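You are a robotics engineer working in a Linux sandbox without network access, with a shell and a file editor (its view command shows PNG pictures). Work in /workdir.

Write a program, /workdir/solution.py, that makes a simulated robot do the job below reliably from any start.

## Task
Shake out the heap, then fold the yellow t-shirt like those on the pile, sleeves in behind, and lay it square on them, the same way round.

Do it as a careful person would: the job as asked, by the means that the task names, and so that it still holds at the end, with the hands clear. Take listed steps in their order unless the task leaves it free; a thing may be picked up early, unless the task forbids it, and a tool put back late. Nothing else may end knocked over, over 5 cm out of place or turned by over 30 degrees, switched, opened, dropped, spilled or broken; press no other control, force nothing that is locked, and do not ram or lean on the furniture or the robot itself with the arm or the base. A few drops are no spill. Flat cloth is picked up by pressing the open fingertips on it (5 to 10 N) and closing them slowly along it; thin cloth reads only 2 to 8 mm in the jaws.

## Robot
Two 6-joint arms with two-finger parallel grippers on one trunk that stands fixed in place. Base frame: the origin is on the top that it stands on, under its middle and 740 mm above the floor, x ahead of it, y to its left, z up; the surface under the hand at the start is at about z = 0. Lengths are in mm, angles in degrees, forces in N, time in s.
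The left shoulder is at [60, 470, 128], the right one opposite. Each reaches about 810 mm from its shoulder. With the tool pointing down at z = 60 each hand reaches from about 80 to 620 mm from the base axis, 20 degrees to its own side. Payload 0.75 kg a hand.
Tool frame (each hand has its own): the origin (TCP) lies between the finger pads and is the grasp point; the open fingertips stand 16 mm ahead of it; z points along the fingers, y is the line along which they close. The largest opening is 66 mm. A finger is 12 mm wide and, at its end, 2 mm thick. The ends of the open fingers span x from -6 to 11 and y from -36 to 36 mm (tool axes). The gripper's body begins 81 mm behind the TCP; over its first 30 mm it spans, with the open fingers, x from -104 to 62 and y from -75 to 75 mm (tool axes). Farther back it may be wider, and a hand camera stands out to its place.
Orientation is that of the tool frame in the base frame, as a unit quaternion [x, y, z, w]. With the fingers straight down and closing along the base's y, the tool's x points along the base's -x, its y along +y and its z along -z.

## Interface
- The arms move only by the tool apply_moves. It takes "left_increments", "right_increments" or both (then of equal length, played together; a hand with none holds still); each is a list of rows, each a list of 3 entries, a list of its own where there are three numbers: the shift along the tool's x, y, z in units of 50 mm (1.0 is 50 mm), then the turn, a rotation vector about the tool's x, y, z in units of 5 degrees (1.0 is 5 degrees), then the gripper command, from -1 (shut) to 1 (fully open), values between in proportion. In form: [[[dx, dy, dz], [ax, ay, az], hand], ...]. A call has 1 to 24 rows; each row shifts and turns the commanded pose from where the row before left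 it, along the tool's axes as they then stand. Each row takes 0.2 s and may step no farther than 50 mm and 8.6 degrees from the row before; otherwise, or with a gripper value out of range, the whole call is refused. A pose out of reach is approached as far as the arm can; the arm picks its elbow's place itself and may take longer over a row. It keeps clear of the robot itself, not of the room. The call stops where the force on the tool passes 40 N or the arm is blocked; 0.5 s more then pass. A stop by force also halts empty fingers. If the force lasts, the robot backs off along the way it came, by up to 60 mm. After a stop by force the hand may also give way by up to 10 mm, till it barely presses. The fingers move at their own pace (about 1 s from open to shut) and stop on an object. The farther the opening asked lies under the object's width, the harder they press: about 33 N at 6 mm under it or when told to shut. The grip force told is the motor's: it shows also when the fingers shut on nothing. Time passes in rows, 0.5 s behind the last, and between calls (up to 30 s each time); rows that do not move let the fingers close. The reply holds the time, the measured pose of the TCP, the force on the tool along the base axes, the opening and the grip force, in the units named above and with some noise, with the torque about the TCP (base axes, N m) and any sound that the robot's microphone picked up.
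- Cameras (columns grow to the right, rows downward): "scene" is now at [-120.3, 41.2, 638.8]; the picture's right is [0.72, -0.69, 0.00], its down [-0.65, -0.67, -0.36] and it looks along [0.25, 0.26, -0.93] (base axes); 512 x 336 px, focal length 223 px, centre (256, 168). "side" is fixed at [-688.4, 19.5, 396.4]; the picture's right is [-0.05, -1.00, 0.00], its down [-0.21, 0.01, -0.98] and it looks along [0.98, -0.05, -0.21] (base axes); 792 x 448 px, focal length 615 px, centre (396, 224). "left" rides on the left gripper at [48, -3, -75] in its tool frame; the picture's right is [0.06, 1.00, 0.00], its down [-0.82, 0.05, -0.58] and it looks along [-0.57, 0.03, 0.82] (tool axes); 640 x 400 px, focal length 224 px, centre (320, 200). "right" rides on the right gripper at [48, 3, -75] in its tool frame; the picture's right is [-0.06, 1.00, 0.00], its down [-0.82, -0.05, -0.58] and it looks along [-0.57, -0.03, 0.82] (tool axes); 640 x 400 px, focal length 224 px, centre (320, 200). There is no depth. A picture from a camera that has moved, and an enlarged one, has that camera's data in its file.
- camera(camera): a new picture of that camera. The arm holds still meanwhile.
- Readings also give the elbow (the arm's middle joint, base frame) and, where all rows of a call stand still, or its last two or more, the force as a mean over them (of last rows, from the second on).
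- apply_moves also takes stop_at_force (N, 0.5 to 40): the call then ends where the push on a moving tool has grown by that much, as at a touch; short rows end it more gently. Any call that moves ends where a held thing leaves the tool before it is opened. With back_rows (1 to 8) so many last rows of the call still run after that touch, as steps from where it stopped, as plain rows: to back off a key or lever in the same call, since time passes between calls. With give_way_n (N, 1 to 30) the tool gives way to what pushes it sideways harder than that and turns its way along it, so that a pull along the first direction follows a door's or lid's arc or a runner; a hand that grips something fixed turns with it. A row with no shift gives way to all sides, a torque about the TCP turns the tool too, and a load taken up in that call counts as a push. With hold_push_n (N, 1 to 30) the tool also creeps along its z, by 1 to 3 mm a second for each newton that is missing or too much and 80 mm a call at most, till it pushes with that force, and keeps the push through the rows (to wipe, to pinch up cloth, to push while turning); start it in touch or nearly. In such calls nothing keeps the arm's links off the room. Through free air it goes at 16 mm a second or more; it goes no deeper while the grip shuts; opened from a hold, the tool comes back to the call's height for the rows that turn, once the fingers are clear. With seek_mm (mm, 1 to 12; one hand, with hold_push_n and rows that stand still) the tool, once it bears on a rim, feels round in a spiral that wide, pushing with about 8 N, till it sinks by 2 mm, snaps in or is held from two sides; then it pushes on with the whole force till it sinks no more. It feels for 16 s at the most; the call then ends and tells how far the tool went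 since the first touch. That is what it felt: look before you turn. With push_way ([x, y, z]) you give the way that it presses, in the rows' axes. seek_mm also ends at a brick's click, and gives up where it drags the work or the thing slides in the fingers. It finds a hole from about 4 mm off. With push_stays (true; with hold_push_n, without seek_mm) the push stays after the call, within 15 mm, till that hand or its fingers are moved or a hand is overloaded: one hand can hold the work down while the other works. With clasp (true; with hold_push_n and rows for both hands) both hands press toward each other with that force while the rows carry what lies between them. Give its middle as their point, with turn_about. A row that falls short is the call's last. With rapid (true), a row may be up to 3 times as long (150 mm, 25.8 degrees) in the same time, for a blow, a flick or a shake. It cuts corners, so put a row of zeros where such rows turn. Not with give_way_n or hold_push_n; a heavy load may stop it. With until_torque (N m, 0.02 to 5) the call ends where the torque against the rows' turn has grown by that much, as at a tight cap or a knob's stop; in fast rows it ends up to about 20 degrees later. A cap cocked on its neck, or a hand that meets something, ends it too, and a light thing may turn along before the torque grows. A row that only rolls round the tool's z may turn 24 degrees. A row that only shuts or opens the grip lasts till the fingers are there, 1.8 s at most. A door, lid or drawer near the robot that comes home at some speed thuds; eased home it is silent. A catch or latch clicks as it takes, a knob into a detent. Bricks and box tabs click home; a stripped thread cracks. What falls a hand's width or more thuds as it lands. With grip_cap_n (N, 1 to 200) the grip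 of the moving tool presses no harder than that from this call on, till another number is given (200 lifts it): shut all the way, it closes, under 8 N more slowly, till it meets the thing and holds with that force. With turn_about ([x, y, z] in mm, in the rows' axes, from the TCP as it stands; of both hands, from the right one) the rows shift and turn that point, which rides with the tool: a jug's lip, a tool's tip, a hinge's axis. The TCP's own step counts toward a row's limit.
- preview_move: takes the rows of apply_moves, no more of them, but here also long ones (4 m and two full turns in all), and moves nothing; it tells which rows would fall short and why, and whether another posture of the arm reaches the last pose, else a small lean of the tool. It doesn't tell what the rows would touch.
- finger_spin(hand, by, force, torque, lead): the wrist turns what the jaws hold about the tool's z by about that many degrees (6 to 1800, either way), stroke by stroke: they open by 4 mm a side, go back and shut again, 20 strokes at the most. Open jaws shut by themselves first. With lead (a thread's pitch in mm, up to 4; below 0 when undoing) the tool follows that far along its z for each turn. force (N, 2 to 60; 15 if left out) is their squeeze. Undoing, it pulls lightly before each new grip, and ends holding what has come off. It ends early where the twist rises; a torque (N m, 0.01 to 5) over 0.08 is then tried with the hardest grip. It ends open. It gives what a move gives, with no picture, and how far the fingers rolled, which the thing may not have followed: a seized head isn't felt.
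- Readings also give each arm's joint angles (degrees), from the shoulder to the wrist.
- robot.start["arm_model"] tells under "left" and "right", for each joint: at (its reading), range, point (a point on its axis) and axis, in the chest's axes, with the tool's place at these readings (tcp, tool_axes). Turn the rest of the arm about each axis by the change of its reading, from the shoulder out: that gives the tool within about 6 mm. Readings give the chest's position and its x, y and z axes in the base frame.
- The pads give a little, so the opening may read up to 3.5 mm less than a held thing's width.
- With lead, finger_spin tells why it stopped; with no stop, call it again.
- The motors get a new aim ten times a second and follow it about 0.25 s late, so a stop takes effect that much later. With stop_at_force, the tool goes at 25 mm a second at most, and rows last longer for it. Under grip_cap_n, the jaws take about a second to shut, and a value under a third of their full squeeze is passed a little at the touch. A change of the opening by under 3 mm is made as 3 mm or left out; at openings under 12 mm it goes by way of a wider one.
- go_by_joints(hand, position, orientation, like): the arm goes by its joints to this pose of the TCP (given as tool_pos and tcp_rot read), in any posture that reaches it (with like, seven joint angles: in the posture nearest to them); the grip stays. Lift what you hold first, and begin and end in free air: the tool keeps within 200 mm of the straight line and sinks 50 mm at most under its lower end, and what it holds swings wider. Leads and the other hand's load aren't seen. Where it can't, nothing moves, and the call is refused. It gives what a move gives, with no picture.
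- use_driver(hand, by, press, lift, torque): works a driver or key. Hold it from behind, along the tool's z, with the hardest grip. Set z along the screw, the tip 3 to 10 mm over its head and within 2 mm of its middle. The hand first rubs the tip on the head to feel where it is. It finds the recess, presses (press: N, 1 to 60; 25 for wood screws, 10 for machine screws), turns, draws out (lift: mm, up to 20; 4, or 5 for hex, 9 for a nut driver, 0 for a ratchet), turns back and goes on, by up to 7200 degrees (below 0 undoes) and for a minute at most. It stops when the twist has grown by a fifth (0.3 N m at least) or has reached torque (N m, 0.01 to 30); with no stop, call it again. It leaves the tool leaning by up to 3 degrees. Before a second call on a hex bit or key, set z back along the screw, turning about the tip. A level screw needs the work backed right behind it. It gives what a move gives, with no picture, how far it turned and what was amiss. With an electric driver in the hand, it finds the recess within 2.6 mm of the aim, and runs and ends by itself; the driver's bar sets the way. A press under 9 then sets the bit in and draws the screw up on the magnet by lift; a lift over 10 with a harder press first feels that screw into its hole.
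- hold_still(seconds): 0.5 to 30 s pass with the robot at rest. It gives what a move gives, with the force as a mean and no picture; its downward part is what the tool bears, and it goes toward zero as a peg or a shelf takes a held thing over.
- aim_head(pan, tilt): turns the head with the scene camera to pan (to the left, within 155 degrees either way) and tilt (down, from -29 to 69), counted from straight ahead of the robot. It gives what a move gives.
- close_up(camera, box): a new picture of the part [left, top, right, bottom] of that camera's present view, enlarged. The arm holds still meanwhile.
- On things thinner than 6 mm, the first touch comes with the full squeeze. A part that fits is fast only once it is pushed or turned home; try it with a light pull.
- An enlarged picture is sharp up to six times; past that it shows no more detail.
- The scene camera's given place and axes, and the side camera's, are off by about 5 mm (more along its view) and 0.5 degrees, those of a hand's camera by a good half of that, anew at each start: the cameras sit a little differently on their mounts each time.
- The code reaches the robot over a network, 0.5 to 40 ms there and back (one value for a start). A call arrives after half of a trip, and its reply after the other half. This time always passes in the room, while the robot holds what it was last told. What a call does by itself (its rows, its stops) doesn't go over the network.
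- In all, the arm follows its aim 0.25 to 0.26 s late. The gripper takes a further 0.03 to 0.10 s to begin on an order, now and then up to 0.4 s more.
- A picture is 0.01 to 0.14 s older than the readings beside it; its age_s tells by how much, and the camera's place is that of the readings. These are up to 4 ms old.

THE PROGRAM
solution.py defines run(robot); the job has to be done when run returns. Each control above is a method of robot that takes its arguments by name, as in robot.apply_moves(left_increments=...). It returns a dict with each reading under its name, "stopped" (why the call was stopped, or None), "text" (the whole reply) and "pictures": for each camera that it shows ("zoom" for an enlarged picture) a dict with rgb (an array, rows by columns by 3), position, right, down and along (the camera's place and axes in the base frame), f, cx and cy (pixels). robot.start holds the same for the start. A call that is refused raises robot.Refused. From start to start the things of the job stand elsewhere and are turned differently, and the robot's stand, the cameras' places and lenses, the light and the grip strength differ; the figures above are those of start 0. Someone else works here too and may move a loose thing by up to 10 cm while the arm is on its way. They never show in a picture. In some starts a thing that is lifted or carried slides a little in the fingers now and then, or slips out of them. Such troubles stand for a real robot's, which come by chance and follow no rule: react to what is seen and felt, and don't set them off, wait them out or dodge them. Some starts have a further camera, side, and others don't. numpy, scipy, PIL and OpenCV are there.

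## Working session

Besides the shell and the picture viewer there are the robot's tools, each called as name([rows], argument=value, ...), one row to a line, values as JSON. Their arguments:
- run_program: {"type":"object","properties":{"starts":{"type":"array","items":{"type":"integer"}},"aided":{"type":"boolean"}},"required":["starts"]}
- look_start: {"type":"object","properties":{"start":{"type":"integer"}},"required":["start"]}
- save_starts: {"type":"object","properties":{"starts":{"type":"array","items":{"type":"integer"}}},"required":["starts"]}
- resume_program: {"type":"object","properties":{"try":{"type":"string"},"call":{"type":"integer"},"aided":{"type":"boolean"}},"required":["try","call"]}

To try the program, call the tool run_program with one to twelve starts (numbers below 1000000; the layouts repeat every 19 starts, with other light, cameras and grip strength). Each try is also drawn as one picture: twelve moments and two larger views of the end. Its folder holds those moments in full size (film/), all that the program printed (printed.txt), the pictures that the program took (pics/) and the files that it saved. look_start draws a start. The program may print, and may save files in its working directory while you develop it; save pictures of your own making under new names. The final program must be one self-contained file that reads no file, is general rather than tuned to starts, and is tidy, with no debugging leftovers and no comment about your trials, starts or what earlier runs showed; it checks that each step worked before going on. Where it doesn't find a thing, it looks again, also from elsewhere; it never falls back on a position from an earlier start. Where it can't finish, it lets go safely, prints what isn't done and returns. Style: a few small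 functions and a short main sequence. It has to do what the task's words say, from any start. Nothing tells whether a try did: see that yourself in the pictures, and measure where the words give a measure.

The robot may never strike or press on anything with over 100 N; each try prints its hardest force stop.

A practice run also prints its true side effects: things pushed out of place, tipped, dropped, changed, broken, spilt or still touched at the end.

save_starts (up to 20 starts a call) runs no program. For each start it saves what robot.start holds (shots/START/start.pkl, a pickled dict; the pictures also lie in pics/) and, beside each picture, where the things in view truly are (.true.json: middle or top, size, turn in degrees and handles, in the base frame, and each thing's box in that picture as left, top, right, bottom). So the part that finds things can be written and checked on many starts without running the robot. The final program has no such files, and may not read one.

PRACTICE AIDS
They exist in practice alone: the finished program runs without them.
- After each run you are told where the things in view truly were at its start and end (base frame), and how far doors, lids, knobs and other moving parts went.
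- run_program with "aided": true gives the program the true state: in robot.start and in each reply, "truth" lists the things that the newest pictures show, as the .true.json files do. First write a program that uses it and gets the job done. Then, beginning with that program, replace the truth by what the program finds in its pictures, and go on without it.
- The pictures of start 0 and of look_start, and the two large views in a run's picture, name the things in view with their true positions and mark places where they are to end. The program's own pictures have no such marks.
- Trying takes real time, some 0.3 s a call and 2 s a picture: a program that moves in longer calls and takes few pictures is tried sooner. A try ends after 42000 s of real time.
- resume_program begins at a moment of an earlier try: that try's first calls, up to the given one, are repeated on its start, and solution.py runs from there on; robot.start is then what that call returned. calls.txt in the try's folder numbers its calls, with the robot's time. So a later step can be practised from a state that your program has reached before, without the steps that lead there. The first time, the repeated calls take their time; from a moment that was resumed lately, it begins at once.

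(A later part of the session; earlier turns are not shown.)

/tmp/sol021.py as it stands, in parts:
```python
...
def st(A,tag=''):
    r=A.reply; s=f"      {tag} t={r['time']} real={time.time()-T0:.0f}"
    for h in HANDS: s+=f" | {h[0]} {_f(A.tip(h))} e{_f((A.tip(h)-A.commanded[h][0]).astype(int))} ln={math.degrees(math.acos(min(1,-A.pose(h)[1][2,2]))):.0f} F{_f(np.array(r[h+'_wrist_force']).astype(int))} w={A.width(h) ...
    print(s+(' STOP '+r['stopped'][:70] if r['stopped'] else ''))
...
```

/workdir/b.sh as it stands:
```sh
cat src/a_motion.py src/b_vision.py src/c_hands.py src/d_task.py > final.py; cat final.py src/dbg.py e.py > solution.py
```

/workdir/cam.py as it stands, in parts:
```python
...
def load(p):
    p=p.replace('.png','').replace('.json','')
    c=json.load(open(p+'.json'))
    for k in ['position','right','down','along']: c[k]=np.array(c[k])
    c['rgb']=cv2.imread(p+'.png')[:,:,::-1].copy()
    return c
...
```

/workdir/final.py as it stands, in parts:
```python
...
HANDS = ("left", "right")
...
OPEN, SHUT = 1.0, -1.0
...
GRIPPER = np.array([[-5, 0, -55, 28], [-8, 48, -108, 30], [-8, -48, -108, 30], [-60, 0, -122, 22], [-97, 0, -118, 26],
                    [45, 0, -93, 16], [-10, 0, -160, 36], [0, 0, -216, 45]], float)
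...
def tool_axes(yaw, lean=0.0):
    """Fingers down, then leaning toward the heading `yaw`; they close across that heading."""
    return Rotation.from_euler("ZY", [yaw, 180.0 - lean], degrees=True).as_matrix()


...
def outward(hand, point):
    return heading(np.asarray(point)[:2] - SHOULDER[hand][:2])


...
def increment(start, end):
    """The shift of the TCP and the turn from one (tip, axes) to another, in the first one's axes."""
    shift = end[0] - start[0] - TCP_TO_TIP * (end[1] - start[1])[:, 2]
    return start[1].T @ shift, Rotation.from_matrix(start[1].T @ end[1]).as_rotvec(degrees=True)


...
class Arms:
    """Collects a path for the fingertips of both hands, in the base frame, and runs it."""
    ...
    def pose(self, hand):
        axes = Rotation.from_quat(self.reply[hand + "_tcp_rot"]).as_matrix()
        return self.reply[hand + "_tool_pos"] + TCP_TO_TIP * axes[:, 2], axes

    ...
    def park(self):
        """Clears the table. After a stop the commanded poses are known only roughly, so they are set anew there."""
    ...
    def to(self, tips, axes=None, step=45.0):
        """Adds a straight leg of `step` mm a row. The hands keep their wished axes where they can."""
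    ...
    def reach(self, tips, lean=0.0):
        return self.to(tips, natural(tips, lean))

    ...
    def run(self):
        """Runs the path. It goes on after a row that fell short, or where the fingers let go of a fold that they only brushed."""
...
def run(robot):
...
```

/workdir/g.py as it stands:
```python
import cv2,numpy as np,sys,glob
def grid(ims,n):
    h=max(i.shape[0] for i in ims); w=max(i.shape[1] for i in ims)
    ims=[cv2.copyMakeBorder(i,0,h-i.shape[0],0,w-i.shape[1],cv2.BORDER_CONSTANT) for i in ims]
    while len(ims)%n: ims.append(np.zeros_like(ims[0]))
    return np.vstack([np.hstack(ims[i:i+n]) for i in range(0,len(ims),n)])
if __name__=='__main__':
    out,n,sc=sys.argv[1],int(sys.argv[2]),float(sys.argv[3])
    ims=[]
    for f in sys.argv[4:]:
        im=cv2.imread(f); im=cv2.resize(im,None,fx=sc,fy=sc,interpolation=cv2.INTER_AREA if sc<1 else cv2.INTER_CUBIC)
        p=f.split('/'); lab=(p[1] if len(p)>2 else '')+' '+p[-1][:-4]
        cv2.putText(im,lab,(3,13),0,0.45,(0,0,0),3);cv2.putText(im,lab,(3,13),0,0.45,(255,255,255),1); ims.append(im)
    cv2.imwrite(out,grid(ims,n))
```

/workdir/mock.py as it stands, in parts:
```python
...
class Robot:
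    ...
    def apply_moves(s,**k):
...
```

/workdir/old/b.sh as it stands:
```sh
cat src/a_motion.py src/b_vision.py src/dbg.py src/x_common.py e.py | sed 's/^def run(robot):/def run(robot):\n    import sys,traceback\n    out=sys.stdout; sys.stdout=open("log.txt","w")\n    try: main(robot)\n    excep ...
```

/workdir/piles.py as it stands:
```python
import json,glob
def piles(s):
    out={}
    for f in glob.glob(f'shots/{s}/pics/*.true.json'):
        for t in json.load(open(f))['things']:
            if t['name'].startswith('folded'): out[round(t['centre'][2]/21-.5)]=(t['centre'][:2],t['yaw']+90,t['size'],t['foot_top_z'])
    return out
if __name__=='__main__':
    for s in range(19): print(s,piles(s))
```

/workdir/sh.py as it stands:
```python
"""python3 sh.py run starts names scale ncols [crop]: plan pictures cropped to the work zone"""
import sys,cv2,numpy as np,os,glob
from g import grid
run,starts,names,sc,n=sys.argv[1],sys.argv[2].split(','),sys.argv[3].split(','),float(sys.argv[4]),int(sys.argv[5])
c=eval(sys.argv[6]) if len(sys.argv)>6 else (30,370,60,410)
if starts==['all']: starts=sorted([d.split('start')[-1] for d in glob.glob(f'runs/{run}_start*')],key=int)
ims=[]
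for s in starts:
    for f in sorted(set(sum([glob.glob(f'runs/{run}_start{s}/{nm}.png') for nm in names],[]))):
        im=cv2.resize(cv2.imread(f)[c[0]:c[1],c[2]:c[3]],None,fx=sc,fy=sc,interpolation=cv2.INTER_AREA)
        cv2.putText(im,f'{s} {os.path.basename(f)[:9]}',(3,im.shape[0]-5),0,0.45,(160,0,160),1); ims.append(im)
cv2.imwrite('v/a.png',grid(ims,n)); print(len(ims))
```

View /workdir/v/a.png

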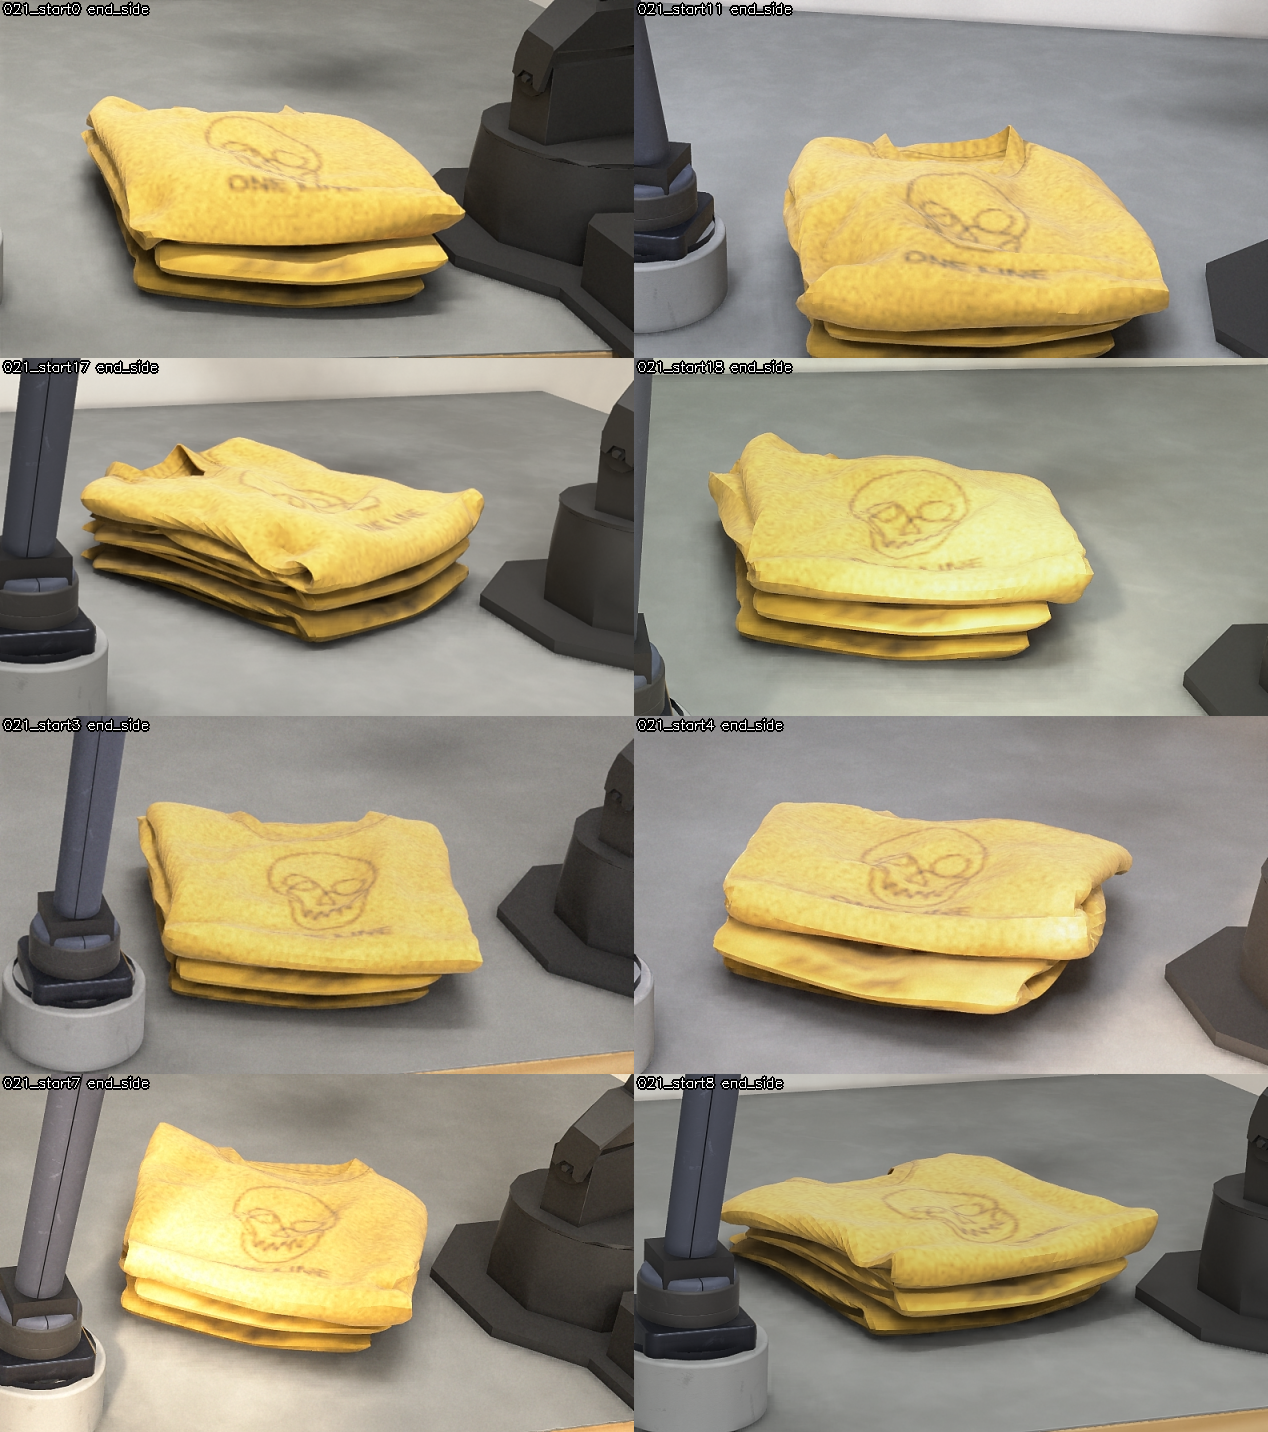

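```bash
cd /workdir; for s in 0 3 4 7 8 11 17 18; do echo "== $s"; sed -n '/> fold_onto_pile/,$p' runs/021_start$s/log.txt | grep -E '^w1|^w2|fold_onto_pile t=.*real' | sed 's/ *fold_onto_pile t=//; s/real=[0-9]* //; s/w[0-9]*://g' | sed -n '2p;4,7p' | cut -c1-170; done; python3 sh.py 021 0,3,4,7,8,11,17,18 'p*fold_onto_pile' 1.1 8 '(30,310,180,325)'
```

```text
== 0
192 198 202 204 208 214 216 216 216 212 212 210 208 206 216   pinch [ {l:[(394,193) (0.01,-1.00)] r:[(395,27) (-0.01,1.00)]} 1.00] {'least_lean': 20, 'level': 4.0}
104.8 | l (394,191,6) e(0,-1,2) ln=20 F(-1,0,6) w=4.8 g=7 | r (391,28,10) e(-3,1,2) ln=20 F(-9,-10,7) w=4.4 g=7
110.4 | l (248,-72,162) e(0,4,-7) ln=26 F(-4,14,-4) w=4.6 g=8 | r (241,-244,168) e(0,1,-6) ln=19 F(5,6,0) w=4.0 g=11
111.7 | l (245,-168,160) e(0,2,-10) ln=32 F(-5,19,-6) w=4.6 g=7 | r (234,-338,171) e(1,0,-3) ln=20 F(6,3,2) w=4.0 g=12
114.8 | l (-9,-152,52) e(7,0,-13) ln=34 F(3,-14,6) w=4.4 g=6 | r (-29,-323,72) e(-1,-1,1) ln=5 F(0,0,4) w=4.0 g=12
== 3
222 224 224 222 222 222 220 216 216 216 216 214 210 206 216   pinch [ {l:[(386,195) (0.01,-1.00)] r:[(388,29) (-0.01,1.00)]} 1.00] {'least_lean': 20, 'level': 4.0}
106.2 | l (390,193,7) e(3,-1,4) ln=21 F(-1,2,10) w=6.4 g=19 | r (386,32,6) e(-2,3,0) ln=21 F(8,12,11) w=6.7 g=18
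111.9 | l (287,-81,161) e(-1,1,-11) ln=26 F(-5,13,-3) w=5.8 g=17 | r (264,-244,164) e(1,3,-7) ln=19 F(6,6,0) w=6.4 g=17
113.0 | l (278,-143,158) e(0,1,-13) ln=29 F(-7,19,-6) w=5.8 g=17 | r (247,-306,169) e(-1,2,-2) ln=19 F(7,3,1) w=6.4 g=18
116.1 | l (31,-98,57) e(8,0,-11) ln=34 F(5,-11,5) w=5.5 g=29 | r (-8,-261,71) e(0,0,2) ln=5 F(0,1,5) w=6.4 g=17
== 4
220 220 220 218 218 214 214 214 214 212 214 210 208 206 214   pinch [ {l:[(384,195) (0.00,-1.00)] r:[(385,31) (-0.00,1.00)]} 1.00] {'least_lean': 20, 'level': 4.0}
103.8 | l (383,193,8) e(0,-1,3) ln=20 F(-2,0,9) w=7.3 g=12 | r (386,30,4) e(1,-1,2) ln=22 F(5,4,11) w=4.3 g=5
109.3 | l (360,-43,165) e(-2,4,-9) ln=27 F(-7,11,-3) w=6.6 g=11 | r (336,-213,159) e(1,1,-10) ln=19 F(8,4,1) w=4.0 g=4
110.7 | l (337,-167,164) e(-2,2,-10) ln=40 F(-8,17,-4) w=6.6 g=11 | r (300,-335,166) e(0,0,-4) ln=20 F(8,2,1) w=4.0 g=4
113.8 | l (95,-111,60) e(10,0,-9) ln=34 F(8,-12,6) w=6.6 g=11 | r (46,-277,70) e(0,0,3) ln=5 F(0,1,5) w=4.0 g=5
== 7
216 214 214 214 214 216 214 214 214 212 212 212 208 208 214   pinch [ {l:[(390,195) (-0.03,-1.00)] r:[(386,31) (0.03,1.00)]} 1.00] {'least_lean': 20, 'level': 4.0}
119.6 | l (391,194,7) e(0,-1,2) ln=20 F(-3,2,8) w=6.7 g=20 | r (384,32,10) e(-1,1,3) ln=22 F(-5,-7,8) w=5.5 g=18
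125.2 | l (379,-52,162) e(0,2,-9) ln=23 F(-5,8,0) w=6.7 g=20 | r (337,-210,163) e(1,5,-10) ln=19 F(7,6,0) w=4.6 g=33
127.1 | l (312,-227,157) e(-1,3,-13) ln=52 F(-7,18,-2) w=6.4 g=19 | r (242,-378,169) e(1,3,-4) ln=20 F(6,3,1) w=4.6 g=33
130.7 | l (87,-120,56) e(10,0,-10) ln=34 F(6,-16,6) w=5.2 g=33 | r (5,-268,69) e(0,2,0) ln=5 F(1,0,5) w=4.6 g=32
== 8
222 222 220 220 220 218 218 216 212 212 212 212 210 210 216   pinch [ {l:[(387,201) (-0.00,-1.00)] r:[(387,35) (0.00,1.00)]} 1.00] {'least_lean': 20, 'level': 4.0}
106.5 | l (389,201,6) e(1,0,3) ln=20 F(-3,2,12) w=5.8 g=17 | r (384,38,8) e(-3,2,2) ln=20 F(-6,-5,5) w=7.0 g=15
112.0 | l (317,-57,160) e(0,3,-11) ln=25 F(-7,12,-4) w=5.8 g=17 | r (346,-226,160) e(0,2,-12) ln=19 F(8,5,0) w=6.8 g=14
113.3 | l (316,-122,160) e(2,2,-10) ln=28 F(-8,18,-5) w=5.8 g=17 | r (349,-290,162) e(0,0,-10) ln=19 F(8,5,0) w=6.8 g=14
116.5 | l (65,-175,62) e(6,1,-5) ln=34 F(2,-4,5) w=5.8 g=17 | r (91,-344,67) e(-1,-1,-1) ln=5 F(4,5,1) w=6.8 g=14
== 11
194 200 202 206 208 210 212 216 216 214 214 210 212 212 212   pinch [ {l:[(400,199) (-0.00,-1.00)] r:[(400,37) (0.00,1.00)]} 1.00] {'least_lean': 20, 'level': 4.0}
122.6 | l (402,198,4) e(1,0,3) ln=20 F(1,0,11) w=65.9 g=0 | r (400,36,-0.04) e(0,0,0) ln=23 F(1,1,6) w=65.8 g=0
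124.4 | l (400,196,4) e(0,-2,3) ln=20 F(0,-1,8) w=4.8 g=13 | r (402,37,-1.10) e(1,0,2) ln=23 F(3,1,8) w=6.9 g=3
130.0 | l (194,-15,168) e(2,3,-6) ln=19 F(-4,11,-4) w=3.8 g=33 | r (231,-176,161) e(1,3,-8) ln=19 F(5,7,0) w=3.2 g=31
131.1 | l (189,-79,166) e(0,2,-8) ln=19 F(-3,13,-6) w=3.8 g=33 | r (233,-239,164) e(0,2,-5) ln=19 F(5,5,1) w=3.2 g=31
== 17
192 196 200 202 204 204 208 208 208 206 206 204 198 198 208   pinch [ {l:[(392,195) (0.03,-1.00)] r:[(397,37) (-0.03,1.00)]} 1.00] {'least_lean': 20, 'level': 4.0}
118.4 | l (396,196,0.55) e(3,0,0) ln=20 F(3,-1,7) w=7.6 g=3 | r (393,42,17) e(-4,4,8) ln=24 F(1,5,11) w=6.0 g=4
123.9 | l (290,-62,152) e(0,3,-11) ln=19 F(-6,12,-4) w=3.2 g=18 | r (362,-205,169) e(1,3,-11) ln=19 F(9,7,1) w=3.9 g=20
124.7 | l (289,-94,152) e(1,3,-11) ln=19 F(-6,15,-5) w=3.2 g=18 | r (363,-236,168) e(0,3,-12) ln=19 F(8,6,1) w=3.9 g=20
128.4 | l (64,-219,50) e(6,2,-9) ln=39 F(-1,17,0) w=3.2 g=18 | r (131,-364,76) e(-2,0,0) ln=5 F(6,6,2) w=3.7 g=20
== 18
228 228 224 222 220 218 218 218 216 214 212 210 208 204 216   pinch [ {l:[(387,197) (-0.00,-1.00)] r:[(387,31) (0.00,1.00)]} 1.00] {'least_lean': 20, 'level': 4.0}
103.0 | l (388,196,7) e(0,-1,3) ln=20 F(-2,1,10) w=6.1 g=21 | r (383,35,15) e(-3,3,6) ln=21 F(-2,0,9) w=4.3 g=12
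108.5 | l (436,-7,158) e(0,2,-9) ln=26 F(-10,11,-5) w=6.1 g=20 | r (419,-173,157) e(0,3,-19) ln=19 F(11,7,2) w=3.2 g=32
110.1 | l (414,-161,155) e(-1,4,-12) ln=47 F(-9,17,-2) w=5.8 g=20 | r (390,-328,166) e(1,2,-10) ln=20 F(10,2,0) w=3.2 g=32
113.2 | l (172,-120,55) e(13,3,-9) ln=35 F(10,-14,7) w=5.8 g=19 | r (131,-288,75) e(0,0,2) ln=5 F(1,0,3) w=3.2 g=32
8
```

View /workdir/v/a.png

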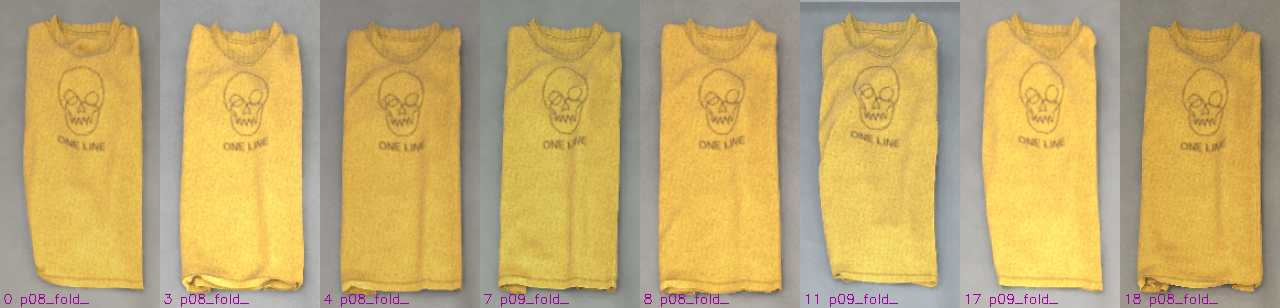

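```bash
cd /workdir && python3 - <<'E'
import cv2,glob
from g import grid
ims=[]
for s in (0,4,8,18):
    fs=sorted(glob.glob(f'runs/021_start{s}/x*_side.png'))
    for f in fs[-3:]:
        im=cv2.imread(f)[190:380,400:680]; im=cv2.resize(im,None,fx=1.6,fy=1.6,interpolation=cv2.INTER_CUBIC); cv2.putText(im,f[9:],(3,14),0,.45,(160,0,160),1); ims.append(im)
cv2.imwrite('v/a.png',grid(ims,3))
E
```

```text
(no output)
```

View /workdir/v/a.png

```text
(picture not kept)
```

```bash
cd /workdir && wc -l solution.py final.py && cat mock2.py && ls runs | tail -3 && nproc
```

```text
  901 solution.py
  823 final.py
 1724 total
"""kinematic dry run of the whole solution.py with drawn plans: python3 mock2.py pile_start"""
import sys,os,numpy as np,cv2
import mock
from piles import piles
S=mock.S; c,a=piles(int(sys.argv[1]))[1][:2]; c=np.array(c)
R=mock.Robot(['/workdir/runs/007_start1/pics/004_scene.png']); pic=mock.load('runs/007_start1/pics/004_scene.png')
R.camera=lambda camera: dict(R.r,pictures={camera:pic})
for h in S.HANDS: R.r[h+'_wrist_force']=[0,0,8]
seen={}
def px(P): return np.int32((S.GRID[0,0]-np.array(P,float))[:,::-1]/2)
def fake(tiles,z):
    st=S.DBG['stage']; k=seen[st]=seen.get(st,0)+1
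    im=np.full((*S.GRID.shape[:2],3),150,np.uint8); Y=(245,195,80)
    def old(f):
        o=cv2.imread('/workdir/runs/'+f)[...,::-1].copy(); m=S.blobs(S.yellow(o))[0]; im[m]=o[m]; return m
    u,v=S.toward(a),S.toward(a+90); cam=pic['position']
    cv2.fillPoly(im,[px([cam[:2]+(c+i*123*u+j*110*v-cam[:2])*1.046 for i,j in((1,1),(1,-1),(-1,-1),(-1,1))])],Y)
    if st in('calibrate','pick_up'): cv2.fillPoly(im,[px([(40,90),(40,250),(210,250),(210,90)])],Y)
    if st=='take_by_ends': cv2.fillPoly(im,[px([(540,400),(400,200),(340,210) if k==1 else (160,60),(380,340)])],Y)
    if st=='next_hold': old('011_start1/lay0.png')
    if st=='lay_face_up':
        m=old('011_start1/lay1.png')
        if k==1: im[m]=Y
    if st=='change_hands': cv2.fillPoly(im,[px([(145,-5),(495,-5),(480,260),(160,260)])],Y)
    if st.startswith('fold'): cv2.fillPoly(im,[px([(150,10),(636,10),(636,213),(150,218)])],Y)
    return im
S.from_above=fake
os.makedirs('/tmp/mk',exist_ok=True); os.chdir('/tmp/mk'); S.run(R)
021_start8
021_start9
022_start17
2
```

```bash
cd /workdir && sed -n '/> lay_face_up/,$p' runs/021_start9/log.txt | sed 's/real=[0-9]* //; s/^ *//' | cut -c1-190 | head -48; echo; sed -n '/> lay_face_up/,$p' runs/021_start2/log.txt | sed 's/real=[0-9]* //; s/^ *//' | cut -c1-170 | tail -26
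```

```text
> lay_face_up t= 113.2
lay_face_up t=118.3 | l (609,287,502) e(-1,-5,-13) ln=88 F(-11,1,-9) w=2.4 g=26 | r (610,-42,498) e(0,11,-16) ln=96 F(-14,-6,-8) w=1.9 g=26
lay_face_up t=123.7 | l (102,299,11) e(2,0,1) ln=10 F(2,-5,1) w=2.4 g=26 | r (99,-49,9) e(0,-2,0) ln=1 F(0,3,3) w=1.8 g=26
lay_face_up t=128.3 | l (346,439,212) e(-3,-1,-3) ln=1 F(-7,0,-5) w=33.4 g=0 | r (326,-399,183) e(-3,0,-2) ln=1 F(-6,-1,-4) w=32.8 g=0
LOOK p09_lay_face_up [[[85 -49 9] [93 302 14] [481 286 7] [448 -81 1.00]] [567 125 2] 0.94 33]
= as_pile [(188,-229) -4]
= body_of [<a=-0 90..572 L=482> 127]
= collar_of [125 2]
= shows_print False
= body_of [<a=-0 90..572 L=482> 127]
pinch [ {l:[(99,293) (0.71,-0.70)] r:[(97,-41) (0.68,0.73)]}] 
lay_face_up t=131.8 | l (102,292,4) e(2,0,3) ln=20 F(1,0,11) w=39.0 g=0 | r (97,-43,3) e(0,-2,1) ln=1 F(0,2,3) w=39.8 g=0
lay_face_up t=132.5 | l (102,292,4) e(2,0,3) ln=20 F(1,0,14) w=39.0 g=0 | r (97,-43,2) e(0,0,0) ln=1 F(0,1,3) w=39.8 g=0
!! short n: row 1 (row 1: the arm would meet the robot's body; short by 4.0 mm and 0.0 degrees)
lay_face_up t=133.2 | l (102,292,4) e(2,0,3) ln=20 F(2,-1,13) w=39.0 g=0 | r (97,-44,2) e(0,0,0) ln=1 F(0,1,3) w=39.8 g=0
!! short n: row 1 (row 1: the arm would meet the robot's body; short by 4.0 mm and 0.0 degrees)
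lay_face_up t=133.9 | l (102,292,4) e(0,0,0) ln=20 F(3,0,14) w=39.0 g=0 | r (97,-44,2) e(0,0,0) ln=1 F(0,0,3) w=39.8 g=0
!! short n: row 1 (row 1: the arm would meet the robot's body; short by 6.0 mm and 0.0 degrees)
lay_face_up t=135.2 | l (95,288,4) e(0,0,0) ln=20 F(-3,-2,18) w=3.7 g=6 | r (97,-44,1.40) e(0,0,0) ln=1 F(0,-1,3) w=1.9 g=26
!! short n: row 1 (row 1: the arm would meet the robot's body; short by 7.0 mm and 0.0 degrees)
lay_face_up t=135.9 | l (97,289,4) e(0,0,0) ln=20 F(-5,-6,23) w=3.4 g=6 | r (97,-44,1.30) e(0,0,0) ln=1 F(0,-1,2) w=1.9 g=26
!! short n: row 1 (row 1: the arm would meet the robot's body; short by 6.0 mm and 0.0 degrees)
lay_face_up t=136.6 | l (99,290,3) e(0,0,0) ln=20 F(-7,-7,28) w=3.5 g=6 | r (97,-44,1.10) e(0,0,0) ln=1 F(0,-1,2) w=1.9 g=26
!! short n: row 1 (row 1: the arm would meet the robot's body; short by 6.0 mm and 0.0 degrees)
lay_face_up t=137.3 | l (100,291,3) e(0,0,0) ln=20 F(-8,-8,32) w=3.5 g=6 | r (97,-44,1.00) e(0,0,0) ln=1 F(0,-1,2) w=1.9 g=26
!! short n: row 1 (row 1: the arm would meet the robot's body; short by 5.0 mm and 0.0 degrees)
lay_face_up t=138.2 | l (99,291,4) e(0,0,0) ln=20 F(-1,0,8) w=3.0 g=4 | r (97,-44,0.90) e(0,0,0) ln=1 F(0,-4,0) w=1.9 g=26 STOP stopped in row 1 (left hand): the force on the tool passed its
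!! short n: row 1 (row 1: the arm would meet the robot's body; short by 6.0 mm and 0.0 degrees)
lay_face_up t=139.7 | l (99,291,4) e(0,0,-1) ln=20 F(-1,1,3) w=2.9 g=5 | r (96,-45,1.00) e(0,0,-1) ln=1 F(0,-2,-1) w=1.9 g=26
> change_hands t= 139.7
change_hands t=145.4 | l (449,272,443) e(0,1,-5) ln=55 F(-7,4,-11) w=2.9 g=4 | r (168,121,453) e(2,-4,4) ln=64 F(0,3,6) w=1.8 g=26
change_hands t=149.3 | l (489,-0.16,8) e(-2,0,-3) ln=14 F(-11,13,0) w=2.9 g=4 | r (151,-2,2) e(2,-1,-9) ln=1 F(2,12,-1) w=1.8 g=26
change_hands t=153.3 | l (356,438,206) e(5,-2,-8) ln=1 F(8,-1,1) w=33.0 g=0 | r (326,-399,179) e(-3,1,-6) ln=1 F(-3,-1,-6) w=32.8 g=0
LOOK p10_change_hands [[[147 -5 21] [480 -6 17] [530 218 11] [128 228 1.00]] [289 198 2] 0.52 51]
= as_pile [(188,-229) -4]
pinch [ {l:[(163,0.17) (0.91,0.42)] r:[(483,-11) (-0.72,0.69)]}] 
change_hands t=160.0 | l (164,0.90,1.20) e(0,0,0) ln=0 F(2,-4,14) w=39.0 g=0 | r (483,-15,-4) e(0,-4,-4) ln=39 F(2,1,2) w=39.8 g=0
change_hands t=160.7 | l (164,0.90,1.20) e(0,0,0) ln=0 F(1,-4,13) w=39.0 g=0 | r (483,-15,-5) e(0,-3,0) ln=40 F(-1,-4,6) w=39.7 g=0
change_hands t=162.4 | l (164,0.47,1.20) e(0,0,0) ln=0 F(1,0,7) w=3.4 g=26 | r (487,-14,-6) e(4,-2,2) ln=40 F(1,-2,9) w=0.0 g=21
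change_hands t=164.0 | l (164,0.47,1.20) e(0,0,0) ln=0 F(0,0,8) w=3.4 g=26 | r (476,-7,-3) e(0,-2,-4) ln=40 F(3,1,5) w=40.2 g=0
change_hands t=164.7 | l (164,0.47,1.20) e(0,0,0) ln=0 F(0,0,8) w=3.4 g=26 | r (476,-6,-4) e(0,-1,0) ln=40 F(4,2,7) w=40.2 g=1
change_hands t=166.4 | l (164,0.47,1.20) e(0,0,0) ln=0 F(0,0,7) w=3.4 g=26 | r (473,-4,-3) e(-2,1,3) ln=41 F(6,4,12) w=2.6 g=26
Traceback (most recent call last):
File "solution.py", line 896, in run
main(robot)
~~~~^^^^^^^
File "solution.py", line 815, in run
fold_sides_under(arms, eyes, *lay_face_up(arms, eyes))

change_hands t=159.3 | l (191,-24,2) e(4,-1,2) ln=0 F(0,3,10) w=3.8 g=33 | r (498,-21,9) e(2,2,7) ln=41 F(-7,-11,8) w=2.4 g=33
lay_face_up t=164.8 | l (343,267,505) e(2,-15,-14) ln=47 F(0,-7,-5) w=3.8 g=33 | r (343,-32,508) e(2,10,-12) ln=60 F(-5,-1,-14) w=2.4 g=32
lay_face_up t=167.7 | l (607,274,504) e(-2,-8,-10) ln=89 F(-10,0,-8) w=3.8 g=33 | r (609,-31,498) e(-1,11,-17) ln=99 F(-14,-3,-7) w=2.4 g=33
Traceback (most recent call last):
File "solution.py", line 896, in run
main(robot)
~~~~^^^^^^^
File "solution.py", line 815, in run
fold_sides_under(arms, eyes, *lay_face_up(arms, eyes))
~~~~~~~~~~~^^^^^^^^^^^^
File "solution.py", line 874, in g
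try: r=f(*a,**k)
~^^^^^^^^
File "solution.py", line 733, in lay_face_up
lay_out(arms)
~~~~~~~^^^^^^
File "solution.py", line 676, in lay_out
arms.reach(pair((160, 126), 90, 35, span)).to(pair((100, 126), 90, 10, span)).run()
~~~~~~~~~~~~~~~~~~~~~~~~~~~~~~~~~~~~~~~~~~~~~~~~~~~~~~~~~~~~~~~~~~~~~~~~~~~~~~~~~^^
File "solution.py", line 236, in run
trouble, done = self.send(path[:24])
~~~~~~~~~^^^^^^^^^^^
File "solution.py", line 847, in _send
if self.reply['time']>DBG['limit']: raise TimeUp()
^^^^^^^^^^^^^^
<run_path>.TimeUp
```

```bash
cd /workdir; cat desync.py; grep -rhoE ".{0,80}out of reach.{0,220}" runs/*/log.txt runs/*/printed.txt runs/*/calls.txt 2>/dev/null | sort | uniq -c | sort -rn | head -5; grep -n "13[1-9]\.[0-9]" runs/021_start9/calls.txt | head -12 | cut -c1-300; grep -h '!! short' runs/019*/log.txt | sed 's/row [0-9]*//g; s/short by.*//' | sort | uniq -c
```

```text
import re,sys,glob,numpy as np
for d in sorted(glob.glob(f'runs/{sys.argv[1]}_start*')):
    L=open(d+'/log.txt').read().split('\n'); bad=False; n=0
    for i,l in enumerate(L):
        E=[np.array(x.split(','),float) for x in re.findall(r' e\(([^)]*)\)',l)]
        if not E: continue
        b=max(np.linalg.norm(e*[1,1,.6]) for e in E)>24
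        if (b and not bad and n<2) or 'force on' in l:
            print('==',d); n+=1
            for k in [k for k in L[max(0,i-5):i+1] if 'LOOK' not in k and ' = ' not in k][-3:]: print(re.sub(r'real=\d+ | g=\d+','',k.strip())[:215])
        bad=b
     11 Starting over: the place to pinch is out of reach.
      1 ['time: 6.8', 'left hand out of reach, approached as far as the arm can: row 1 (row 1: joint 5 at its end (1 is at the shoulder); short by 4.0 mm and 0.0 degrees)', "left joints allow a turn about the tool's z of: [170.0, -170.0]", "right joints allow a tur
      1 ['time: 6.1', 'left hand out of reach, approached as far as the arm can: row 5 (row 5: joint 5 at its end (1 is at the shoulder); short by 7.0 mm and 7.0 degrees)', "left joints allow a turn about the tool's z of: [170.0, -170.0]", "right joints allow a tur
      1 ['time: 12.2', 'left hand out of reach, approached as far as the arm can: row 7 (row 7: the arm is stretched; short by 6.0 mm and 0.0 degrees)', "left joints allow a turn about the tool's z of: [200.0, -140.0]", "right joints allow a turn about the tool's z 
97:97 131.8 s apply_moves
98:98 132.5 s apply_moves
99:99 133.2 s apply_moves
100:100 133.9 s apply_moves
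101:101 135.2 s apply_moves
102:102 135.9 s apply_moves
103:103 136.6 s apply_moves
104:104 137.3 s apply_moves
105:105 138.2 s apply_moves
106:106 139.7 s apply_moves
```

```bash
cd /workdir && cat > e.py <<'E'
def clearance(tip,axes):
    C=tip+GRIPPER[:,:3]@axes.T; d=np.hypot(C[:,0]+0.15*(C[:,2]-70),C[:,1])-GRIPPER[:,3]; k=np.argmin(d); return d[k],k,C[k,2]
def main(robot):
    A=Arms(robot); A.park()
    res=[]
    rng=np.random.default_rng(0)
    for hand,sg in (('right',-1),('left',1)):
        A.reach({hand:(300,sg*100,200)}).run()
        n=0
        while n<90:
            tip=np.array([rng.uniform(-40,170),rng.uniform(-20,170)*sg,rng.choice([-5,60])]); ax=tool_axes(outward(hand,tip)+rng.uniform(-90,90),rng.choice([0,0,15,30]))
            d,k,z=clearance(tip,ax)
            if not 20<d<62: continue
            n+=1
            sh,sp=increment(A.commanded[hand],(tip,ax))
            t=robot.preview_move(**{hand+'_increments':[[(sh/50).tolist(),(sp/5).tolist(),0.2]]})['text']
            res.append((round(d),int(k),round(z),'body' in t,hand[0],tip.round().tolist(),ax.round(3).tolist(),t[:300]))
        A.park()
    pickle.dump(res,open('prev.pkl','wb'))
    A.grip={h:SHUT for h in HANDS}
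    print('short test')
    A.reach({'left':(450,250,60),'right':(560,-420,150)}).to({'left':(450,250,-14)}).run()
    def raw(l,r,**k):
        rows={h+'_increments':[[(A.pose(h)[1].T@np.array(s)/50).tolist(),[0,0,0],-1] for s in v] for h,v in zip(HANDS,(l,r)) if v}
        A.reply=robot.apply_moves(**rows,**k); st(A,'raw'); print(A.reply['text'].split('\n')[1][:200])
    raw([(0,0,-1)]*6,[(45,0,0)]*6)
    raw([(0,0,45)]*2,None)
    A.adrift=True; A.commanded={h:A.pose(h) for h in HANDS}; A.aim=dict(A.commanded); A.park()
    print('ref test')
    A.reach({'left':(450,250,60),'right':(450,-420,150)}).to({'left':(450,250,-14)}).run()
    raw([(0,0,45)]*2,None)
    A.adrift=True; A.commanded={h:A.pose(h) for h in HANDS}; A.aim=dict(A.commanded); A.park()
    print('stop test')
    A.reach({'left':(450,250,60),'right':(350,-420,30)}).to({'left':(450,250,-14)}).run()
    raw([(0,0,-0.3)]*8,[(0,0,-8)]*8)
    raw([(0,0,45)]*2,[(0,0,45)]*2)
    raise RuntimeError('probe only')
E
sh b.sh
```

```text
(no output)
```

run_program(starts=[9], aided=true)

```text
start 9: the program ran to its end; ended at 15 s after 188 calls; force stops 1, the hardest at 43 N; side effects: none; picture: runs/023_start9/film.png
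truly, at the start (base frame, mm): yellow t-shirt middle [121.0, 148.0, 36.0], its own corners (two of the hem, then the upper outer ends) [[194.0, 144.0, 3.0], [109.0, 127.0, 20.0], [105.0, 249.0, 1.0], [175.0, 71.0, 1.0]], the middle of its top edge [29.0, 196.0, 3.0], 17% lying open; folded yellow t-shirt middle [183.0, -229.0, 31.0], turned -95.0 degrees; folded yellow t-shirt middle [192.0, -230.0, 10.0], turned -97.0 degrees
truly, at the end (base frame, mm): yellow t-shirt middle [121.0, 148.0, 36.0], its own corners (two of the hem, then the upper outer ends) [[194.0, 144.0, 3.0], [109.0, 127.0, 20.0], [105.0, 249.0, 1.0], [175.0, 71.0, 1.0]], the middle of its top edge [29.0, 196.0, 3.0], 17% lying open; folded yellow t-shirt middle [183.0, -229.0, 31.0], turned -95.0 degrees; folded yellow t-shirt middle [192.0, -230.0, 10.0], turned -97.0 degrees
ts limit at 43 N (the readings are from after the stop); the commanded pose is now the measured one
```

```bash
cd /workdir && sed -n '/short test/,/Traceback/p' runs/023_start9/log.txt | sed 's/real=[0-9]* //; s/^ *//' | cut -c1-200; python3 - <<'E'
import pickle
R=sorted(pickle.load(open('runs/023_start9/prev.pkl','rb')))
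print('hit',[(r[0],r[1],r[2],r[4]) for r in R if r[3]])
print('free<36',[(r[0],r[1],r[2]) for r in R if not r[3] and r[0]<36])
print([r[7] for r in R if r[3]][-1]); print([r[7] for r in R if not r[3]][-1])
E
```

```text
short test
t=14.9 | l (452,251,0.70) e(0,0,0) ln=0 F(-2,1,0) w=0.0 g=0 | r (556,-420,143) e(0,0,0) ln=5 F(5,0,2) w=0.0 g=20 STOP stopped in row 8 (left hand): the force on the tool passed its limit a
Traceback (most recent call last):
hit [(20, 2, 168, 'l'), (20, 3, 117, 'l'), (20, 4, 146, 'r'), (21, 1, 101, 'r'), (21, 1, 168, 'r'), (21, 3, 117, 'l'), (21, 3, 193, 'l'), (21, 4, 134, 'r'), (22, 1, 168, 'l'), (22, 1, 168, 'r'), (23, 1, 103, 'l'), (23, 5, 88, 'r'), (24, 2, 103, 'r'), (24, 3, 117, 'r'), (25, 1, 101, 'l'), (25, 2, 168, 'r'), (27, 1, 93, 'r'), (27, 2, 103, 'l'), (27, 2, 168, 'l'), (29, 1, 103, 'l'), (29, 2, 103, 'l'), (30, 2, 168, 'l'), (30, 4, 146, 'l'), (31, 1, 101, 'r'), (31, 1, 103, 'l'), (31, 2, 101, 'l'), (31, 2, 101, 'r'), (31, 2, 103, 'l'), (31, 4, 113, 'l'), (32, 1, 93, 'r'), (35, 2, 168, 'r'), (38, 4, 113, 'r'), (40, 1, 158, 'r'), (40, 2, 103, 'l'), (41, 1, 101, 'r'), (42, 2, 158, 'l'), (43, 2, 101, 'l'), (46, 1, 103, 'l'), (55, 2, 93, 'l')]
free<36 [(20, 1, 158), (21, 4, 113), (21, 4, 178), (22, 7, 182), (23, 4, 113), (23, 4, 146), (23, 4, 178), (23, 4, 178), (24, 1, 166), (24, 4, 113), (24, 4, 113), (24, 4, 178), (25, 1, 168), (25, 3, 182), (25, 4, 113), (26, 4, 113), (26, 4, 211), (26, 7, 182), (26, 7, 269), (27, 4, 178), (27, 4, 199), (27, 4, 211), (29, 1, 168), (29, 4, 134), (29, 4, 199), (30, 1, 166), (30, 2, 166), (32, 1, 166), (32, 4, 178), (33, 1, 168), (33, 2, 168), (33, 4, 134), (33, 4, 178), (33, 4, 199), (34, 4, 178), (34, 4, 211), (34, 4, 211), (34, 4, 211), (34, 5, 88), (34, 7, 247), (35, 4, 113), (35, 7, 269)]
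left hand would fall short: row 1 (row 1: the arm would meet the robot's body; short by 18.0 mm and 4.0 degrees; no clear posture reaches the last pose from here; it does with the tool turned by [13.0, 23.0, -15.0] degrees about the base axes)
every row is in reach
```

```bash
cd /workdir && cat > e.py <<'E'
def main(robot):
    A=Arms(robot); A.park()
    A.grip={h:SHUT for h in HANDS}
    def raw(l,r,**k):
        rows={h+'_increments':[[(A.pose(h)[1].T@np.array(s)/50).tolist(),[0,0,0],-1] for s in v] for h,v in zip(HANDS,(l,r)) if v}
        A.reply=robot.apply_moves(**rows,**k); st(A,'raw'); print([t[:220] for t in A.reply['text'].split('\n') if 'reach' in t or 'stopped' in t])
    def prep(name,r):
        A.adrift=True; A.commanded={h:A.pose(h) for h in HANDS}; A.aim=dict(A.commanded); A.park(); print(name)
        A.reach({'left':(500,150,40),'right':r},20).run(); A.to({'left':(500,150,-12)},step=8).run()
    prep('short test',(600,-420,150))
    raw([(0,0,-.3)]*6,[(45,0,0)]*6)
    raw([(0,0,45)]*2,None)
    prep('ref test',(450,-420,150))
    raw([(0,0,45)]*2,None)
    prep('stop test',(350,-420,30))
    raw([(0,0,-0.3)]*10,[(0,0,-8)]*10)
    raw([(0,0,45)]*2,[(0,0,45)]*2)
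    raise RuntimeError('probe only')
E
sh b.sh
```

```text
(no output)
```

run_program(starts=[9], aided=true)

```text
start 9: the program ran to its end; ended at 33 s after 23 calls; force stops 2, the hardest at 206 N; side effects: none; picture: runs/024_start9/film.png
truly, at the start (base frame, mm): yellow t-shirt middle [121.0, 148.0, 36.0], its own corners (two of the hem, then the upper outer ends) [[194.0, 144.0, 3.0], [109.0, 127.0, 20.0], [105.0, 249.0, 1.0], [175.0, 71.0, 1.0]], the middle of its top edge [29.0, 196.0, 3.0], 17% lying open; folded yellow t-shirt middle [183.0, -229.0, 31.0], turned -95.0 degrees; folded yellow t-shirt middle [192.0, -230.0, 10.0], turned -97.0 degrees
truly, at the end (base frame, mm): yellow t-shirt middle [121.0, 148.0, 36.0], its own corners (two of the hem, then the upper outer ends) [[194.0, 144.0, 3.0], [109.0, 127.0, 20.0], [105.0, 249.0, 1.0], [175.0, 71.0, 1.0]], the middle of its top edge [29.0, 196.0, 3.0], 17% lying open; folded yellow t-shirt middle [183.0, -229.0, 31.0], turned -95.0 degrees; folded yellow t-shirt middle [192.0, -230.0, 10.0], turned -97.0 degrees
File "solution.py", line 918, in main
    raise RuntimeError('probe only')
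RuntimeError: probe only
```

```bash
cd /workdir && sed -n '/short test/,/Traceback/p' runs/024_start9/log.txt | sed 's/real=[0-9]* //; s/^ *//; s/ w=[0-9.]* g=[0-9]*//g' | cut -c1-220; : > e.py; sh b.sh
```

```text
short test
t=8.1 | l (493,157,32) e(-7,6,-8) ln=19 F(-10,6,1) | r (594,-419,141) e(-5,1,-8) ln=20 F(-10,0,-2)
t=10.1 | l (502,149,4) e(1,0,16) ln=21 F(-10,7,26) | r (596,-419,141) e(-4,0,-8) ln=20 F(-9,0,-1)
raw t=11.4 | l (502,148,5) e(2,-1,16) ln=21 F(0,0,2) | r (690,-414,143) e(90,6,-7) ln=19 F(4,0,3) STOP stopped in row 3 (right hand): the force on the tool passed its limit 
['right hand out of reach, approached as far as the arm can: row 3 (row 3: the arm is stretched; short by 36.0 mm and 0.0 degrees)', 'stopped in row 3 (right hand): the force on the tool passed its limit at 206 N (the re
raw t=12.4 | l (498,151,75) e(-1,1,87) ln=19 F(-1,0,-5) | r (690,-415,145) e(89,4,-5) ln=19 F(8,0,4)
[]
t=15.6 | l (354,439,220) e(3,0,5) ln=2 F(9,0,4) | r (333,-399,184) e(3,0,-1) ln=1 F(6,1,1)
ref test
t=19.4 | l (496,157,35) e(-4,6,-4) ln=18 F(-9,6,1) | r (446,-419,148) e(-3,1,-1) ln=19 F(0,0,2)
t=21.4 | l (503,150,4) e(2,0,16) ln=21 F(-8,6,25) | r (447,-419,147) e(-3,0,-3) ln=19 F(0,0,3)
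raw t=22.3 | l (497,154,46) e(-3,4,58) ln=17 F(-1,1,-5) | r (447,-419,147) e(-3,0,-3) ln=19 F(0,0,3)
[]
t=24.4 | l (348,439,217) e(-1,0,1) ln=2 F(2,-1,-3) | r (333,-400,177) e(2,0,-7) ln=1 F(2,0,-5)
stop test
t=28.3 | l (495,156,34) e(-4,5,-6) ln=18 F(-9,6,0) | r (349,-420,31) e(0,0,1) ln=20 F(0,0,4)
t=30.3 | l (502,149,4) e(1,0,16) ln=21 F(-8,6,27) | r (349,-420,30) e(-1,0,0) ln=20 F(0,1,5)
raw t=32.0 | l (503,149,4) e(2,-1,16) ln=21 F(0,0,2) | r (350,-420,0.70) e(0,0,-29) ln=20 F(-5,0,4) STOP stopped in row 6 (right hand): the force on the tool passed its limit 
['stopped in row 6 (right hand): the force on the tool passed its limit at 49 N (the readings are from after the stop); the commanded pose is now the measured one']
raw t=32.9 | l (500,150,76) e(0,0,87) ln=19 F(0,0,-6) | r (346,-420,83) e(-4,0,52) ln=19 F(1,-1,-5)
[]
Traceback (most recent call last):
```

```bash
cd /workdir; cat > e.py <<'E'
def main(robot):
    A=Arms(robot); A.park()
    A.grip={h:SHUT for h in HANDS}
    def raw(l,r,**k):
        rows={h+'_increments':[[(A.pose(h)[1].T@np.array(s)/50).tolist(),[0,0,0],-1] for s in v] for h,v in zip(HANDS,(l,r)) if v}
        A.reply=robot.apply_moves(**rows,**k); st(A,'raw'); print([t[:260] for t in A.reply['text'].split('\n') if 'reach' in t or 'stopped' in t or 'row' in t])
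    A.reach({'left':(500,150,40),'right':(280,-420,330)},20).run(); A.to({'left':(500,150,-10)},step=8).run()
    raw([(0,0,-.2)]*7+[(0,0,20)],[(0,0,30)]*8)
    raw([(0,0,45)]*2,None)
    raise RuntimeError('probe only')
E
sh b.sh
```

```text
(no output)
```

run_program(starts=[9], aided=true)

```text
start 9: the program ran to its end; ended at 10 s after 7 calls; force stops 0; side effects: none; picture: runs/025_start9/film.png
truly, at the start (base frame, mm): yellow t-shirt middle [121.0, 148.0, 36.0], its own corners (two of the hem, then the upper outer ends) [[194.0, 144.0, 3.0], [109.0, 127.0, 20.0], [105.0, 249.0, 1.0], [175.0, 71.0, 1.0]], the middle of its top edge [29.0, 196.0, 3.0], 17% lying open; folded yellow t-shirt middle [183.0, -229.0, 31.0], turned -95.0 degrees; folded yellow t-shirt middle [192.0, -230.0, 10.0], turned -97.0 degrees
truly, at the end (base frame, mm): yellow t-shirt middle [121.0, 148.0, 36.0], its own corners (two of the hem, then the upper outer ends) [[194.0, 144.0, 3.0], [109.0, 127.0, 20.0], [105.0, 249.0, 1.0], [175.0, 71.0, 1.0]], the middle of its top edge [29.0, 196.0, 3.0], 17% lying open
File "solution.py", line 910, in main
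    raise RuntimeError('probe only')
RuntimeError: probe only
```

```bash
cd /workdir && sed -n '1,/Traceback/p' runs/025_start9/log.txt | sed 's/real=[0-9]* //; s/^ *//; s/ w=[0-9.]* g=[0-9]*//g' | cut -c1-420; : > e.py; sh b.sh
```

```text
t=1.6 | l (351,439,220) e(0,0,4) ln=1 F(0,-1,4) | r (332,-400,182) e(1,0,-3) ln=1 F(7,0,3)
t=5.5 | l (494,153,33) e(-6,2,-7) ln=18 F(-9,7,0) | r (283,-420,322) e(2,0,-8) ln=19 F(0,1,-4)
t=7.4 | l (501,148,4) e(1,-1,14) ln=21 F(-7,4,26) | r (282,-420,322) e(2,0,-7) ln=19 F(2,2,-4)
raw t=9.1 | l (502,148,4) e(1,-2,14) ln=21 F(-7,5,27) | r (277,-421,477) e(-2,0,146) ln=20 F(-4,0,-13)
['right hand out of reach, approached as far as the arm can: row 6 (row 6: joint 5 at its end (1 is at the shoulder); short by 31.0 mm and 0.0 degrees)']
raw t=10.0 | l (494,154,48) e(-5,4,58) ln=17 F(-1,0,-5) | r (277,-421,477) e(-2,0,147) ln=20 F(-5,0,-12)
[]
Traceback (most recent call last):
```

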